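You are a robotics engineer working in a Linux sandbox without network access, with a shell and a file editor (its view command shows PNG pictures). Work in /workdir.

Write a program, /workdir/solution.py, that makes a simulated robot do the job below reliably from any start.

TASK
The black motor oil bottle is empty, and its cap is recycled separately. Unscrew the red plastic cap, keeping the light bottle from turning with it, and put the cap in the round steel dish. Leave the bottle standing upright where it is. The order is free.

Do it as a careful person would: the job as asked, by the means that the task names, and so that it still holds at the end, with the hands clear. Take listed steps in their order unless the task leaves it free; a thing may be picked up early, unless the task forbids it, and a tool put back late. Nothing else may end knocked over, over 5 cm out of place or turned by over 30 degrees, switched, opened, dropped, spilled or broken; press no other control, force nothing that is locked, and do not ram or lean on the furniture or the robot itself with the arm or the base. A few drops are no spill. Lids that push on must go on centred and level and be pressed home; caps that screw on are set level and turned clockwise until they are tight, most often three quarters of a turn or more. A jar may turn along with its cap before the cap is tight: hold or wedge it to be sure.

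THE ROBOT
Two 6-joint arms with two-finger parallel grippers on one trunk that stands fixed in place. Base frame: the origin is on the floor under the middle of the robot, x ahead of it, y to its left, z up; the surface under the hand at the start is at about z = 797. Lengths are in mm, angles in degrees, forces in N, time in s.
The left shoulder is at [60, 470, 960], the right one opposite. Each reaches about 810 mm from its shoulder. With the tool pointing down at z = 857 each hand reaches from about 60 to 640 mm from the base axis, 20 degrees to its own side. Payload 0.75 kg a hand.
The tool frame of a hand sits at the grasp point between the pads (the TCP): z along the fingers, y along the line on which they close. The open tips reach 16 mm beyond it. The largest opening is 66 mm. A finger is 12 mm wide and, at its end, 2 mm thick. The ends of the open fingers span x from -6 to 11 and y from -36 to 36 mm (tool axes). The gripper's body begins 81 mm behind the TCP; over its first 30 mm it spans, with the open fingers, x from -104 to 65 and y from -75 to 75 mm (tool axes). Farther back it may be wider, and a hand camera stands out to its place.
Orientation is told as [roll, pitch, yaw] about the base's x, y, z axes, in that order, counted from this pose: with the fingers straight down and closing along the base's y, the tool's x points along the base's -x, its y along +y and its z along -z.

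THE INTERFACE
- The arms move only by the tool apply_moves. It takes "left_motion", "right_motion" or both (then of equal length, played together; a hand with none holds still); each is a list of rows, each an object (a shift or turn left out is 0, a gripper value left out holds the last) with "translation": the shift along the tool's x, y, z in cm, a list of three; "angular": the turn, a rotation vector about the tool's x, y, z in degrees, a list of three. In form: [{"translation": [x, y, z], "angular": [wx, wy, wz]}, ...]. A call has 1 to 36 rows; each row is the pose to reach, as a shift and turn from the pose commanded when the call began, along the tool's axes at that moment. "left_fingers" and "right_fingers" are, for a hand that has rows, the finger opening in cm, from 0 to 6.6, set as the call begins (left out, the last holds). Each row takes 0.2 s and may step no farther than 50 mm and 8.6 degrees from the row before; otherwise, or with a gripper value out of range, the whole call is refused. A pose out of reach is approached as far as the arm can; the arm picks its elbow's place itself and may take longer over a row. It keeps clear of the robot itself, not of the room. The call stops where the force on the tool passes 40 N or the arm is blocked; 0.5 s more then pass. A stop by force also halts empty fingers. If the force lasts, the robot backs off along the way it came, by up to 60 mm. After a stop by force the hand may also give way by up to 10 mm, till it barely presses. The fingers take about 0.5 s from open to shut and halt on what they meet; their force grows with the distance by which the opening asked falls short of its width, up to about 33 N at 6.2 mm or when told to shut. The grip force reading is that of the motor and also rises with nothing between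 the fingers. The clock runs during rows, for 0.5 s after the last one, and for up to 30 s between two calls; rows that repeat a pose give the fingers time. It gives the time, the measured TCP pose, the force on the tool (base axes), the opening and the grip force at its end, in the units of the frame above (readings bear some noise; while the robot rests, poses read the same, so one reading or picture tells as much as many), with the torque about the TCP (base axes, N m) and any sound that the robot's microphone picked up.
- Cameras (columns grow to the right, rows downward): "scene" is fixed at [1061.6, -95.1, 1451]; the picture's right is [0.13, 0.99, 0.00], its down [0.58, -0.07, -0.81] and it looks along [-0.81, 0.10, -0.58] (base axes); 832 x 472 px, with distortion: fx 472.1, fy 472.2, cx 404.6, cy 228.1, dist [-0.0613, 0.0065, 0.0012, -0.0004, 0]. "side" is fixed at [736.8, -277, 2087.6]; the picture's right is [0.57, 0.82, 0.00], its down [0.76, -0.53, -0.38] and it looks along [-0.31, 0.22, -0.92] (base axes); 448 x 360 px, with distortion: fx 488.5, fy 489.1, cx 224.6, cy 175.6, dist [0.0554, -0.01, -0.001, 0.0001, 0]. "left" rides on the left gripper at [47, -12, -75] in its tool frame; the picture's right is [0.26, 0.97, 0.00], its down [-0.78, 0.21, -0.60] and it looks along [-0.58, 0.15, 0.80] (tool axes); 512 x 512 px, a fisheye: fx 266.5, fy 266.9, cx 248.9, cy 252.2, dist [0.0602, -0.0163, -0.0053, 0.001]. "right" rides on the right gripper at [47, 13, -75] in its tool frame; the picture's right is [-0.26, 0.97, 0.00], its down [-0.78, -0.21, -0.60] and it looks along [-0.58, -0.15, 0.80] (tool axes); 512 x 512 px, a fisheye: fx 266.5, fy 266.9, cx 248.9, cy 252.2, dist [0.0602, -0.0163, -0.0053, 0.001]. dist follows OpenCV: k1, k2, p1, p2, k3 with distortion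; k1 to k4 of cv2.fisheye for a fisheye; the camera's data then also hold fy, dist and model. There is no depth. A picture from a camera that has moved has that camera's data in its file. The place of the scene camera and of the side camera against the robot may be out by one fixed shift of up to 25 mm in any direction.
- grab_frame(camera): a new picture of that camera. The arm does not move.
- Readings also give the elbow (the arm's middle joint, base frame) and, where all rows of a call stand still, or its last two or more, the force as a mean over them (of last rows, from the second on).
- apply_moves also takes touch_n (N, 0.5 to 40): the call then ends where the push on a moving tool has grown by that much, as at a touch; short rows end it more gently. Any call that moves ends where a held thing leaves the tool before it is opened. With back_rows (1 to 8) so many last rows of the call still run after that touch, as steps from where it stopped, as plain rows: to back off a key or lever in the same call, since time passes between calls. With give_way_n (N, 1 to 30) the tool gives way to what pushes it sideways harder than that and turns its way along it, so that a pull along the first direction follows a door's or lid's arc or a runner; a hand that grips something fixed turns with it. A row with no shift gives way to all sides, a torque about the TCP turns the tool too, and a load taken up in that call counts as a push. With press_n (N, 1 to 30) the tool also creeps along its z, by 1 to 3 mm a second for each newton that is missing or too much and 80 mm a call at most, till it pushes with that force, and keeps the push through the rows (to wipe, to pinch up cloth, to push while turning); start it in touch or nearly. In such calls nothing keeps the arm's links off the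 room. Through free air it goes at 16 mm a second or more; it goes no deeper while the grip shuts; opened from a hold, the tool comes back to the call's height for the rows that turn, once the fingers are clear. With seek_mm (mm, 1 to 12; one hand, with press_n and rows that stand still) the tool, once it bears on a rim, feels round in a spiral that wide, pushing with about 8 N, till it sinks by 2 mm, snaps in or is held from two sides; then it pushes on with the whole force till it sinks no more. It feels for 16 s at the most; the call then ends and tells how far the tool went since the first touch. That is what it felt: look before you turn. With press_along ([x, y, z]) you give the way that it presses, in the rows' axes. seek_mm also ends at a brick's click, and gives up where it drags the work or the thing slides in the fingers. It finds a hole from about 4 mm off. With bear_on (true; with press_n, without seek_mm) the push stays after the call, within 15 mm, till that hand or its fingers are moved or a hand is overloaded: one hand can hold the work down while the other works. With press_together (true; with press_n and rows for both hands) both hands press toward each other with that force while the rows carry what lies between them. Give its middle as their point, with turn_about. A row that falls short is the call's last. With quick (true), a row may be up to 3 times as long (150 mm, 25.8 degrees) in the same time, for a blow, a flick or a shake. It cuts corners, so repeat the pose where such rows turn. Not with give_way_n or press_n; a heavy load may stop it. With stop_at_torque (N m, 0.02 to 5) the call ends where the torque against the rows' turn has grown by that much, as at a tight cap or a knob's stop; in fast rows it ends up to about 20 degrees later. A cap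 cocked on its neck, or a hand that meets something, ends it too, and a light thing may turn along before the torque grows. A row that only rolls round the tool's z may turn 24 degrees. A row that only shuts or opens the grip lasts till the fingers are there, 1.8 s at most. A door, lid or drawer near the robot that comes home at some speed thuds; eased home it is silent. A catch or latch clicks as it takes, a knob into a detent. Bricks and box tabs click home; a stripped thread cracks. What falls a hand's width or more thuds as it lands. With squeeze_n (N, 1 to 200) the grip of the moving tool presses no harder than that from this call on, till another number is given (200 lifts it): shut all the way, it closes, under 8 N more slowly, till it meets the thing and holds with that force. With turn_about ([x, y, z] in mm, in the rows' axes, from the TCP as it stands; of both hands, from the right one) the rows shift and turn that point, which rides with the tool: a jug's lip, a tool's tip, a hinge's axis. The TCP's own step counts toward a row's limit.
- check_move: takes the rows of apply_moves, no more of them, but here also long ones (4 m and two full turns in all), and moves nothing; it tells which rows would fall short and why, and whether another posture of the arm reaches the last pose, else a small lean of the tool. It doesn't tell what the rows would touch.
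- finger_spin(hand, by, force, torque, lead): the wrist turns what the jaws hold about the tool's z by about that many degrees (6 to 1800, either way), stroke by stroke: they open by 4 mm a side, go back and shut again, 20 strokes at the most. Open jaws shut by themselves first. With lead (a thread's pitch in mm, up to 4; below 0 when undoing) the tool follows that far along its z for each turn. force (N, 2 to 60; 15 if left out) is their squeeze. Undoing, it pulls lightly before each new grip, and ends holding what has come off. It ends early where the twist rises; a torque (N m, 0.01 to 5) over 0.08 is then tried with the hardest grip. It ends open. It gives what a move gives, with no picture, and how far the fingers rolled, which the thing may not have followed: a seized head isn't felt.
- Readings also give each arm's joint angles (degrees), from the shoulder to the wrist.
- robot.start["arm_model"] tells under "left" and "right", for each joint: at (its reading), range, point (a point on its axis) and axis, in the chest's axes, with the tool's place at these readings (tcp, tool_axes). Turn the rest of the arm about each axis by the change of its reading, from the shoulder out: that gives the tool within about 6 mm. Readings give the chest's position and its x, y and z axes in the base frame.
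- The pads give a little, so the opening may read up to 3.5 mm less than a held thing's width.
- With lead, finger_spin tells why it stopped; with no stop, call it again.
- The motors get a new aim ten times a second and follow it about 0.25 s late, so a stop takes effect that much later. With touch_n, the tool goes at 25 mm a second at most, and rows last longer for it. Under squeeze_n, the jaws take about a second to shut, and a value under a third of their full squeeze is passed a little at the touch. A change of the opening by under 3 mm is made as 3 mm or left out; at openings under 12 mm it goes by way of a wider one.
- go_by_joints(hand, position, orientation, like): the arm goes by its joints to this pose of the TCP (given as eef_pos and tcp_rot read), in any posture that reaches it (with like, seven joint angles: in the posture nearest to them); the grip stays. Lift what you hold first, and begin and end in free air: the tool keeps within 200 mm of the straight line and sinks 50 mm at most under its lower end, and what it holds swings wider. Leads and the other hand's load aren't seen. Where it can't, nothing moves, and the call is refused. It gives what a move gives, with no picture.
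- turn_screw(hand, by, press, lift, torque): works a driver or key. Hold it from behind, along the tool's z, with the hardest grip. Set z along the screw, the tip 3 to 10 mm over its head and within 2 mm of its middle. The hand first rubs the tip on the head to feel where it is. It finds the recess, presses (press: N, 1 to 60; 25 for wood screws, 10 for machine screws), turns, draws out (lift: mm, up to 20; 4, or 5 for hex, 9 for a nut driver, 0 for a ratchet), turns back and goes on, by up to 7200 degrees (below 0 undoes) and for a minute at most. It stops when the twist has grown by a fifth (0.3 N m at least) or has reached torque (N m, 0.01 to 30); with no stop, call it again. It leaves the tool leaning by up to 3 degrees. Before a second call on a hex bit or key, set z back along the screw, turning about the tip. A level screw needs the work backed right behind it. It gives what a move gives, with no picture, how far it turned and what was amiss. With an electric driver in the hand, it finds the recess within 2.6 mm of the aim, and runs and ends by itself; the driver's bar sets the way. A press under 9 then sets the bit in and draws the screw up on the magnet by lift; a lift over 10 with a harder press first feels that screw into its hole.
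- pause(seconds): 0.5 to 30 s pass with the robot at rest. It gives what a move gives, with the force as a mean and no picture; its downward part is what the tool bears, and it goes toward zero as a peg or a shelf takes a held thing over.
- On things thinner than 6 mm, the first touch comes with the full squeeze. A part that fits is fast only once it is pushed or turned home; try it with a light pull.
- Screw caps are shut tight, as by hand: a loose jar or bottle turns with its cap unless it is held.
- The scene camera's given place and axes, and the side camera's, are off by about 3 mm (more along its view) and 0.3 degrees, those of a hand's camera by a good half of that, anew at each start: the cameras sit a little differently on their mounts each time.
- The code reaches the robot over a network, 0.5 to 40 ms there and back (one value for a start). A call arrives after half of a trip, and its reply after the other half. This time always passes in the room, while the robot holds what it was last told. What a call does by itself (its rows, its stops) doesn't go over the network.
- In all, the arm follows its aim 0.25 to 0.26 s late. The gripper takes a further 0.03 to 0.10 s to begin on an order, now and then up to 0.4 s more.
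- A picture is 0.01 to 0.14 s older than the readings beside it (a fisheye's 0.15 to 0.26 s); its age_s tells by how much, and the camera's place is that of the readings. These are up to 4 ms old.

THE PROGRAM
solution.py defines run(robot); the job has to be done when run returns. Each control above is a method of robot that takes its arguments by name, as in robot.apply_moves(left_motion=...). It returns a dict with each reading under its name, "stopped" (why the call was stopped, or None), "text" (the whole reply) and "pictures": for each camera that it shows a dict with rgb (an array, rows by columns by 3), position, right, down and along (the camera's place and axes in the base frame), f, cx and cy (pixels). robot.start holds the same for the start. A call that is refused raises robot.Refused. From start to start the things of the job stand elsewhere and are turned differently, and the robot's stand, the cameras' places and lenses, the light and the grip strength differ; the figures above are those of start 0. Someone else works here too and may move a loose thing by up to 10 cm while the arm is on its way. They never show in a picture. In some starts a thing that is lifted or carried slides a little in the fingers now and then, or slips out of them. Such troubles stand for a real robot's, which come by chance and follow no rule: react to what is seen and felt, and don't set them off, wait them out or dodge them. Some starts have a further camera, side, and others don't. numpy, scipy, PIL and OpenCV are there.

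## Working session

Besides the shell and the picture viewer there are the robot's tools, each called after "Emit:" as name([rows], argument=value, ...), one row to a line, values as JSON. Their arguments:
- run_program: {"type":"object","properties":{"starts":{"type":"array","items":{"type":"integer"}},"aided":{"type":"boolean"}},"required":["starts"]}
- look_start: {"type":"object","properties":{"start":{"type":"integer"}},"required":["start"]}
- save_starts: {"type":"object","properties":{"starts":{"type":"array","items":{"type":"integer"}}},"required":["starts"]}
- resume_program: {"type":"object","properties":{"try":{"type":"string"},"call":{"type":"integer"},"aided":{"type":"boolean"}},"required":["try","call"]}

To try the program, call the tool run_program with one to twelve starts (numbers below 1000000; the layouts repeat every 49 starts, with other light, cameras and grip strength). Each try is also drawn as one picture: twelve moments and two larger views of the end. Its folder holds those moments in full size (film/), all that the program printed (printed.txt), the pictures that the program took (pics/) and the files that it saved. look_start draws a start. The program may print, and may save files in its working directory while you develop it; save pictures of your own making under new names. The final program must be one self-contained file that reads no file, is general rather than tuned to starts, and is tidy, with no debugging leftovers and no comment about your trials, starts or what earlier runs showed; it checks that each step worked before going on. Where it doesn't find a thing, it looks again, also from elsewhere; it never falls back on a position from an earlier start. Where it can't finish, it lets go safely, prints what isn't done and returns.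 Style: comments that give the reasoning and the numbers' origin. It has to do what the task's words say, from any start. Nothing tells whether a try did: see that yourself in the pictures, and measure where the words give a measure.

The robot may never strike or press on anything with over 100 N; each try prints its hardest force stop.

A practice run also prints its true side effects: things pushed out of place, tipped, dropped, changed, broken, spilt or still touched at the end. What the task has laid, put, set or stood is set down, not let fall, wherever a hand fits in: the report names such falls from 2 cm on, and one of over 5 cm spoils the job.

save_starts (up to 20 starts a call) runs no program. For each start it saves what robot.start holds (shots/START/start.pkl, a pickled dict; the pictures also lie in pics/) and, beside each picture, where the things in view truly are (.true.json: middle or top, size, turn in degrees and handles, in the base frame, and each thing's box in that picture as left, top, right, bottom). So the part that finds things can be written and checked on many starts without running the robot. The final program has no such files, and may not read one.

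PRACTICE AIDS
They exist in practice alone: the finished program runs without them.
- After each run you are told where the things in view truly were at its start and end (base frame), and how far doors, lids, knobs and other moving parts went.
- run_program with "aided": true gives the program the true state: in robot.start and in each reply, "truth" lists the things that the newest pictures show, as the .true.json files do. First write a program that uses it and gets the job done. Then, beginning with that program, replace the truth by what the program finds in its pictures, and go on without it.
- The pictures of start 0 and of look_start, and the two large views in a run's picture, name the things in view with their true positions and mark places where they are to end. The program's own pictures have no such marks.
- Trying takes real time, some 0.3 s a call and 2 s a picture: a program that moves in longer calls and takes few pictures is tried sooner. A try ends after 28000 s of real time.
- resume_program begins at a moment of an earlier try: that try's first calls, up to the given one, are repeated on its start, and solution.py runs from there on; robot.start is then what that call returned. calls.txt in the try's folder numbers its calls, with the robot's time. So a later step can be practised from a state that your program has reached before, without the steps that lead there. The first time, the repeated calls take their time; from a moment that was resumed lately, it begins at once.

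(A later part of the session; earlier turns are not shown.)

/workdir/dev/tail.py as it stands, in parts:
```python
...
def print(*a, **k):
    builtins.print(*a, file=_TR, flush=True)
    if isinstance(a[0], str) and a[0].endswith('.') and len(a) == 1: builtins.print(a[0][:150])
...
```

Emit:
run_program(starts=[904940,31281,890207,693043,342030,877373,585263,935096,865923,330326,764905,883371])

```text
start 904940: the program ran to its end; ended at 203 s after 163 calls; force stops 0; side effects: none; picture: runs/041_start904940/film.png
truly, at the start (base frame, mm): motor oil bottle middle [496.0, 124.0, 908.0], turned -47.0 degrees; lid middle [496.0, 124.0, 1012.0], turned -47.0 degrees; steel parts dish middle [683.0, -101.0, 818.0], turned 172.0 degrees
truly, at the end (base frame, mm): motor oil bottle middle [499.0, 127.0, 908.0], turned -47.0 degrees; lid middle [672.0, -103.0, 822.0], turned -155.0 degrees; steel parts dish middle [683.0, -101.0, 818.0], turned 173.0 degrees
truly, parts that move: lockout tail cap turns from 0 (shut) to 90 (open) degrees: 0 at the start, 0 to 0 on the way, 0 at the end
The cap lies in the dish.

start 31281: the program ran to its end; ended at 196 s after 160 calls; force stops 0; side effects: none; picture: runs/041_start31281/film.png
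truly, at the start (base frame, mm): motor oil bottle middle [452.0, 66.0, 908.0], turned -138.0 degrees; lid middle [452.0, 66.0, 1012.0], turned -138.0 degrees; steel parts dish middle [589.0, -111.0, 818.0], turned 177.0 degrees
truly, at the end (base frame, mm): motor oil bottle middle [455.0, 66.0, 909.0], turned -138.0 degrees; lid middle [588.0, -109.0, 822.0], turned 79.0 degrees; steel parts dish middle [589.0, -111.0, 818.0], turned 177.0 degrees
The cap lies in the dish.

start 890207: the program ran to its end; ended at 138 s after 115 calls; force stops 0; side effects: none; picture: runs/041_start890207/film.png
truly, at the start (base frame, mm): motor oil bottle middle [491.0, -30.0, 908.0], turned -19.0 degrees; lid middle [491.0, -30.0, 1012.0], turned -20.0 degrees; steel parts dish middle [657.0, -189.0, 818.0], turned 5.0 degrees
truly, at the end (base frame, mm): motor oil bottle middle [493.0, -27.0, 909.0], turned -20.0 degrees; lid middle [656.0, -189.0, 822.0], turned -107.0 degrees; steel parts dish middle [657.0, -189.0, 818.0], turned 5.0 degrees
truly, parts that move: lockout tail cap turns from 0 (shut) to 90 (open) degrees: 0 at the start, 0 to 0 on the way, 0 at the end
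The cap lies in the dish.

start 693043: the program ran to its end; ended at 142 s after 115 calls; force stops 0; side effects: none; picture: runs/041_start693043/film.png
truly, at the start (base frame, mm): motor oil bottle middle [386.0, 38.0, 908.0], turned 156.0 degrees; lid middle [386.0, 38.0, 1012.0], turned 156.0 degrees; steel parts dish middle [661.0, -163.0, 818.0], turned -167.0 degrees
truly, at the end (base frame, mm): motor oil bottle middle [387.0, 36.0, 909.0], turned 157.0 degrees; lid middle [660.0, -163.0, 822.0], turned 62.0 degrees; steel parts dish middle [661.0, -163.0, 818.0], turned -167.0 degrees
truly, parts that move: lockout tail cap turns from 0 (shut) to 90 (open) degrees: 0 at the start, 0 to 0 on the way, 0 at the end
The cap lies in the dish.

start 342030: the program ran to its end; ended at 176 s after 145 calls; force stops 0; side effects: none; picture: runs/041_start342030/film.png
truly, at the start (base frame, mm): motor oil bottle middle [419.0, 116.0, 908.0], turned 37.0 degrees; lid middle [419.0, 116.0, 1012.0], turned 37.0 degrees; steel parts dish middle [663.0, -133.0, 818.0], turned -148.0 degrees
truly, at the end (base frame, mm): motor oil bottle middle [420.0, 119.0, 909.0], turned 36.0 degrees; lid middle [668.0, -128.0, 822.0], turned -34.0 degrees; steel parts dish middle [663.0, -133.0, 818.0], turned -148.0 degrees
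truly, parts that move: lockout tail cap turns from 0 (shut) to 90 (open) degrees: 0 at the start, 0 to 0 on the way, 0 at the end
The cap lies in the dish.

start 877373: the program ran to its end; ended at 138 s after 117 calls; force stops 0; side effects: none; picture: runs/041_start877373/film.png
truly, at the start (base frame, mm): motor oil bottle middle [405.0, -1.0, 908.0], turned -101.0 degrees; lid middle [405.0, -1.0, 1012.0], turned -101.0 degrees; steel parts dish middle [660.0, -146.0, 818.0], turned 148.0 degrees
truly, at the end (base frame, mm): motor oil bottle middle [403.0, -7.0, 909.0], turned -99.0 degrees; lid middle [661.0, -144.0, 822.0], turned 155.0 degrees; steel parts dish middle [660.0, -146.0, 818.0], turned 148.0 degrees
truly, parts that move: lockout tail cap turns from 0 (shut) to 90 (open) degrees: 0 at the start, 0 to 0 on the way, 0 at the end
The cap lies in the dish.

start 585263: the program ran to its end; ended at 176 s after 145 calls; force stops 0; side effects: none; picture: runs/041_start585263/film.png
truly, at the start (base frame, mm): motor oil bottle middle [441.0, 56.0, 908.0], turned 105.0 degrees; lid middle [441.0, 56.0, 1012.0], turned 105.0 degrees; steel parts dish middle [599.0, -105.0, 818.0], turned 59.0 degrees
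truly, at the end (base frame, mm): motor oil bottle middle [435.0, 62.0, 909.0], turned 105.0 degrees; lid middle [598.0, -105.0, 822.0], turned -1.0 degrees; steel parts dish middle [599.0, -105.0, 818.0], turned 59.0 degrees
The cap lies in the dish.

start 935096: the program ran to its end; ended at 213 s after 174 calls; force stops 0; side effects: none; picture: runs/041_start935096/film.png
truly, at the start (base frame, mm): motor oil bottle middle [443.0, -18.0, 908.0], turned -152.0 degrees; lid middle [443.0, -18.0, 1012.0], turned -152.0 degrees; steel parts dish middle [691.0, -152.0, 818.0], turned 163.0 degrees
truly, at the end (base frame, mm): motor oil bottle middle [447.0, -15.0, 909.0], turned -153.0 degrees; lid middle [677.0, -163.0, 822.0], turned -176.0 degrees; steel parts dish middle [691.0, -152.0, 818.0], turned 163.0 degrees
truly, parts that move: lockout tail cap turns from 0 (shut) to 90 (open) degrees: 0 at the start, 0 to 0 on the way, 0 at the end; flashlight button slides from 0 (shut) to 2 (open) mm: -0 at the start, -0 to -0 on the way, -0 at the end
The cap lies in the dish.

start 865923: the program ran to its end; ended at 157 s after 129 calls; force stops 0; side effects: none; picture: runs/041_start865923/film.png
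truly, at the start (base frame, mm): motor oil bottle middle [414.0, 78.0, 908.0], turned 112.0 degrees; lid middle [414.0, 78.0, 1012.0], turned 112.0 degrees; steel parts dish middle [654.0, -55.0, 818.0], turned -178.0 degrees
truly, at the end (base frame, mm): motor oil bottle middle [414.0, 73.0, 909.0], turned 113.0 degrees; lid middle [646.0, -58.0, 822.0], turned 2.0 degrees; steel parts dish middle [654.0, -55.0, 818.0], turned -178.0 degrees
truly, parts that move: lockout tail cap turns from 0 (shut) to 90 (open) degrees: 0 at the start, 0 to 0 on the way, 0 at the end
The cap lies in the dish.

start 330326: the program ran to its end; ended at 188 s after 150 calls; force stops 0; side effects: none; picture: runs/041_start330326/film.png
truly, at the start (base frame, mm): motor oil bottle middle [511.0, 73.0, 908.0], turned 50.0 degrees; lid middle [511.0, 73.0, 1012.0], turned 50.0 degrees; steel parts dish middle [643.0, -148.0, 818.0], turned 2.0 degrees
truly, at the end (base frame, mm): motor oil bottle middle [512.0, 78.0, 909.0], turned 49.0 degrees; lid middle [646.0, -146.0, 822.0], turned -67.0 degrees; steel parts dish middle [643.0, -148.0, 818.0], turned 3.0 degrees
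truly, parts that move: lockout tail cap turns from 0 (shut) to 90 (open) degrees: 0 at the start, 0 to 0 on the way, 0 at the end; flashlight button slides from 0 (shut) to 2 (open) mm: -0 at the start, -0 to -0 on the way, -0 at the end
The cap lies in the dish.

start 764905: the program ran to its end; ended at 209 s after 182 calls; force stops 0; side effects: none; picture: runs/041_start764905/film.png
truly, at the start (base frame, mm): motor oil bottle middle [456.0, 163.0, 908.0], turned 20.0 degrees; lid middle [456.0, 163.0, 1012.0], turned 20.0 degrees; steel parts dish middle [593.0, -94.0, 818.0], turned -139.0 degrees
truly, at the end (base frame, mm): motor oil bottle middle [462.0, 165.0, 909.0], turned 20.0 degrees; lid middle [595.0, -90.0, 822.0], turned -69.0 degrees; steel parts dish middle [593.0, -94.0, 818.0], turned -139.0 degrees
truly, parts that move: lockout tail cap turns from 0 (shut) to 90 (open) degrees: 0 at the start, 0 to 0 on the way, 0 at the end
The cap lies in the dish.

start 883371: the program ran to its end; ended at 176 s after 149 calls; force stops 0; side effects: none; picture: runs/041_start883371/film.png
truly, at the start (base frame, mm): motor oil bottle middle [497.0, 76.0, 908.0], turned -59.0 degrees; lid middle [497.0, 76.0, 1012.0], turned -59.0 degrees; steel parts dish middle [666.0, -72.0, 818.0], turned 20.0 degrees
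truly, at the end (base frame, mm): motor oil bottle middle [498.0, 72.0, 909.0], turned -58.0 degrees; lid middle [652.0, -84.0, 822.0], turned -152.0 degrees; steel parts dish middle [665.0, -75.0, 818.0], turned 16.0 degrees
The cap lies in the dish.
```

Emit:
run_program(starts=[16155])

```text
start 16155: the program ran to its end; ended at 143 s after 115 calls; force stops 0; side effects: none; picture: runs/042_start16155/film.png
truly, at the start (base frame, mm): motor oil bottle middle [379.0, 30.0, 908.0], turned -175.0 degrees; lid middle [379.0, 30.0, 1012.0], turned -175.0 degrees; steel parts dish middle [576.0, -55.0, 818.0], turned -119.0 degrees
truly, at the end (base frame, mm): motor oil bottle middle [381.0, 28.0, 909.0], turned -176.0 degrees; lid middle [576.0, -53.0, 822.0], turned 84.0 degrees; steel parts dish middle [576.0, -55.0, 818.0], turned -119.0 degrees
truly, parts that move: lockout tail cap turns from 0 (shut) to 90 (open) degrees: 0 at the start, 0 to 0 on the way, 0 at the end
The cap lies in the dish.
```

```bash
cd /workdir; md5sum solution.py dev/final_candidate2.py; cat runs/03[789]_*/printed.txt runs/04[012]_*/printed.txt | sort | uniq -c; grep -n -i -B3 -A3 "stop" runs/040_start641645/calls.txt | head -40; head -5 runs/040_start641645/calls.txt; ls runs/040_start641645; grep -nE "development|_FAULTS|trace|truth|open\(|earlier|trial|start [0-9]" solution.py; awk 'length>100' solution.py; python -m pyflakes solution.py 2>&1 | head
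```

```text
4bb8e5efd92f2272fd07e0c208351da0  solution.py
4bb8e5efd92f2272fd07e0c208351da0  dev/final_candidate2.py
     50 The cap lies in the dish.
1 1.1 s go_by_joints
2 2.5 s go_by_joints
3 3.7 s go_by_joints
4 4.9 s go_by_joints
5 6.1 s go_by_joints
calls.txt
film
film.png
pics
printed.txt
solution.py
python3.13: No module named pyflakes
```

View /workdir/runs/040_start641645/film.png

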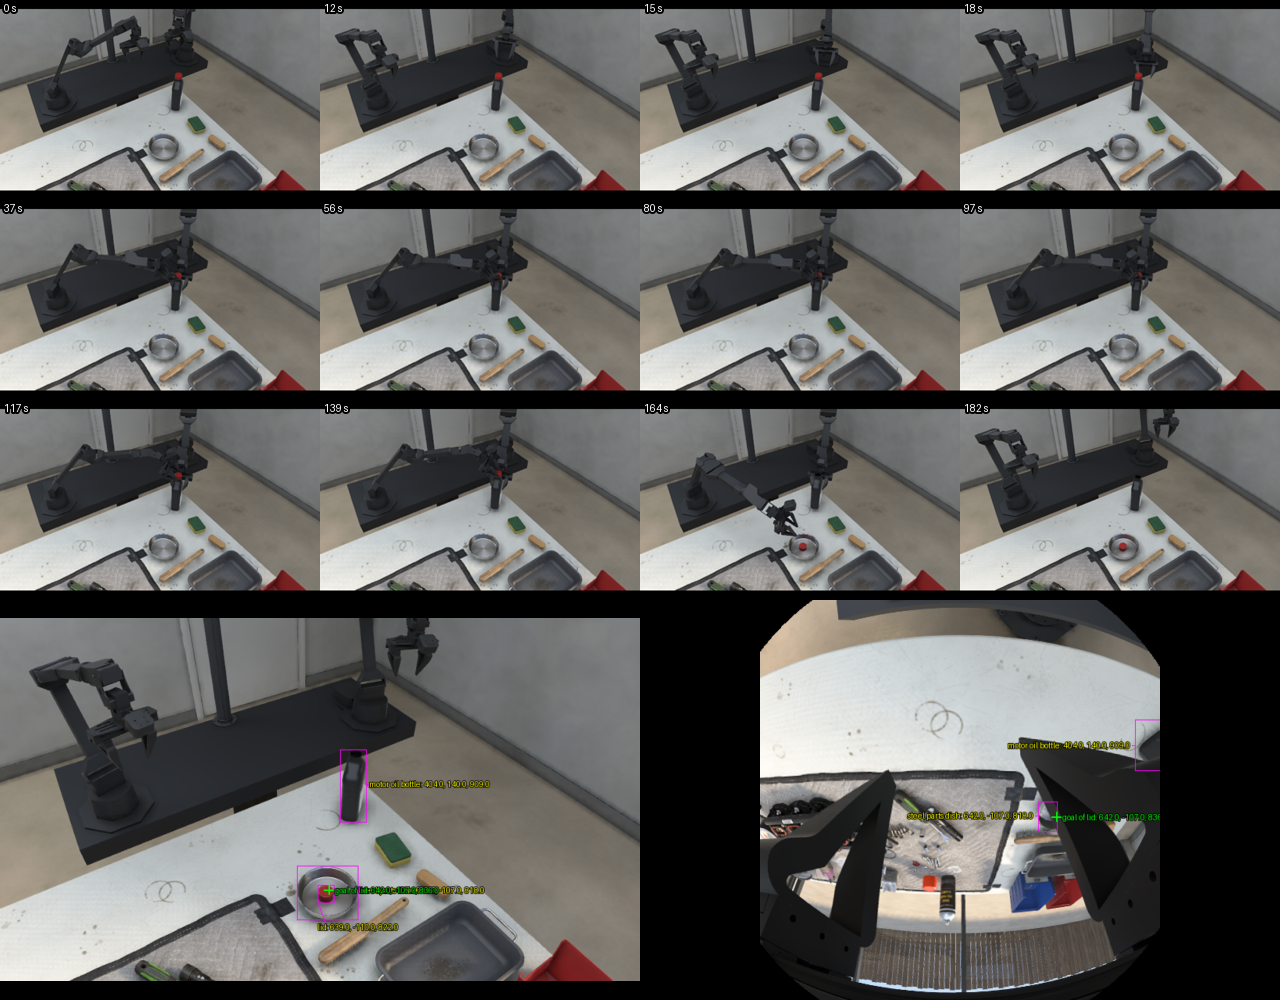

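```bash
cd /workdir && python - <<'E'
import ast,re
s=open('solution.py').read(); t=ast.parse(s)
names=set()
for n in ast.walk(t):
    if isinstance(n,(ast.FunctionDef,ast.ClassDef)): names.add(n.name)
for n in t.body:
    if isinstance(n,ast.Assign):
        for x in ast.walk(n):
            if isinstance(x,ast.Name) and isinstance(x.ctx,ast.Store): names.add(x.id)
print('defined but unused:',[n for n in names if len(re.findall(r'\b%s\b'%n,s))<2])
print('imports:',[ast.unparse(n) for n in ast.walk(t) if isinstance(n,(ast.Import,ast.ImportFrom))])
print('prints:',len(re.findall(r'print\(',s)))
E
cmp solution.py runs/042_start16155/solution.py && echo "same file as the last try"
```

```text
defined but unused: []
imports: ['import itertools', 'from collections import namedtuple', 'import cv2', 'import numpy as np', 'from scipy.spatial.transform import Rotation']
prints: 5
same file as the last try
```

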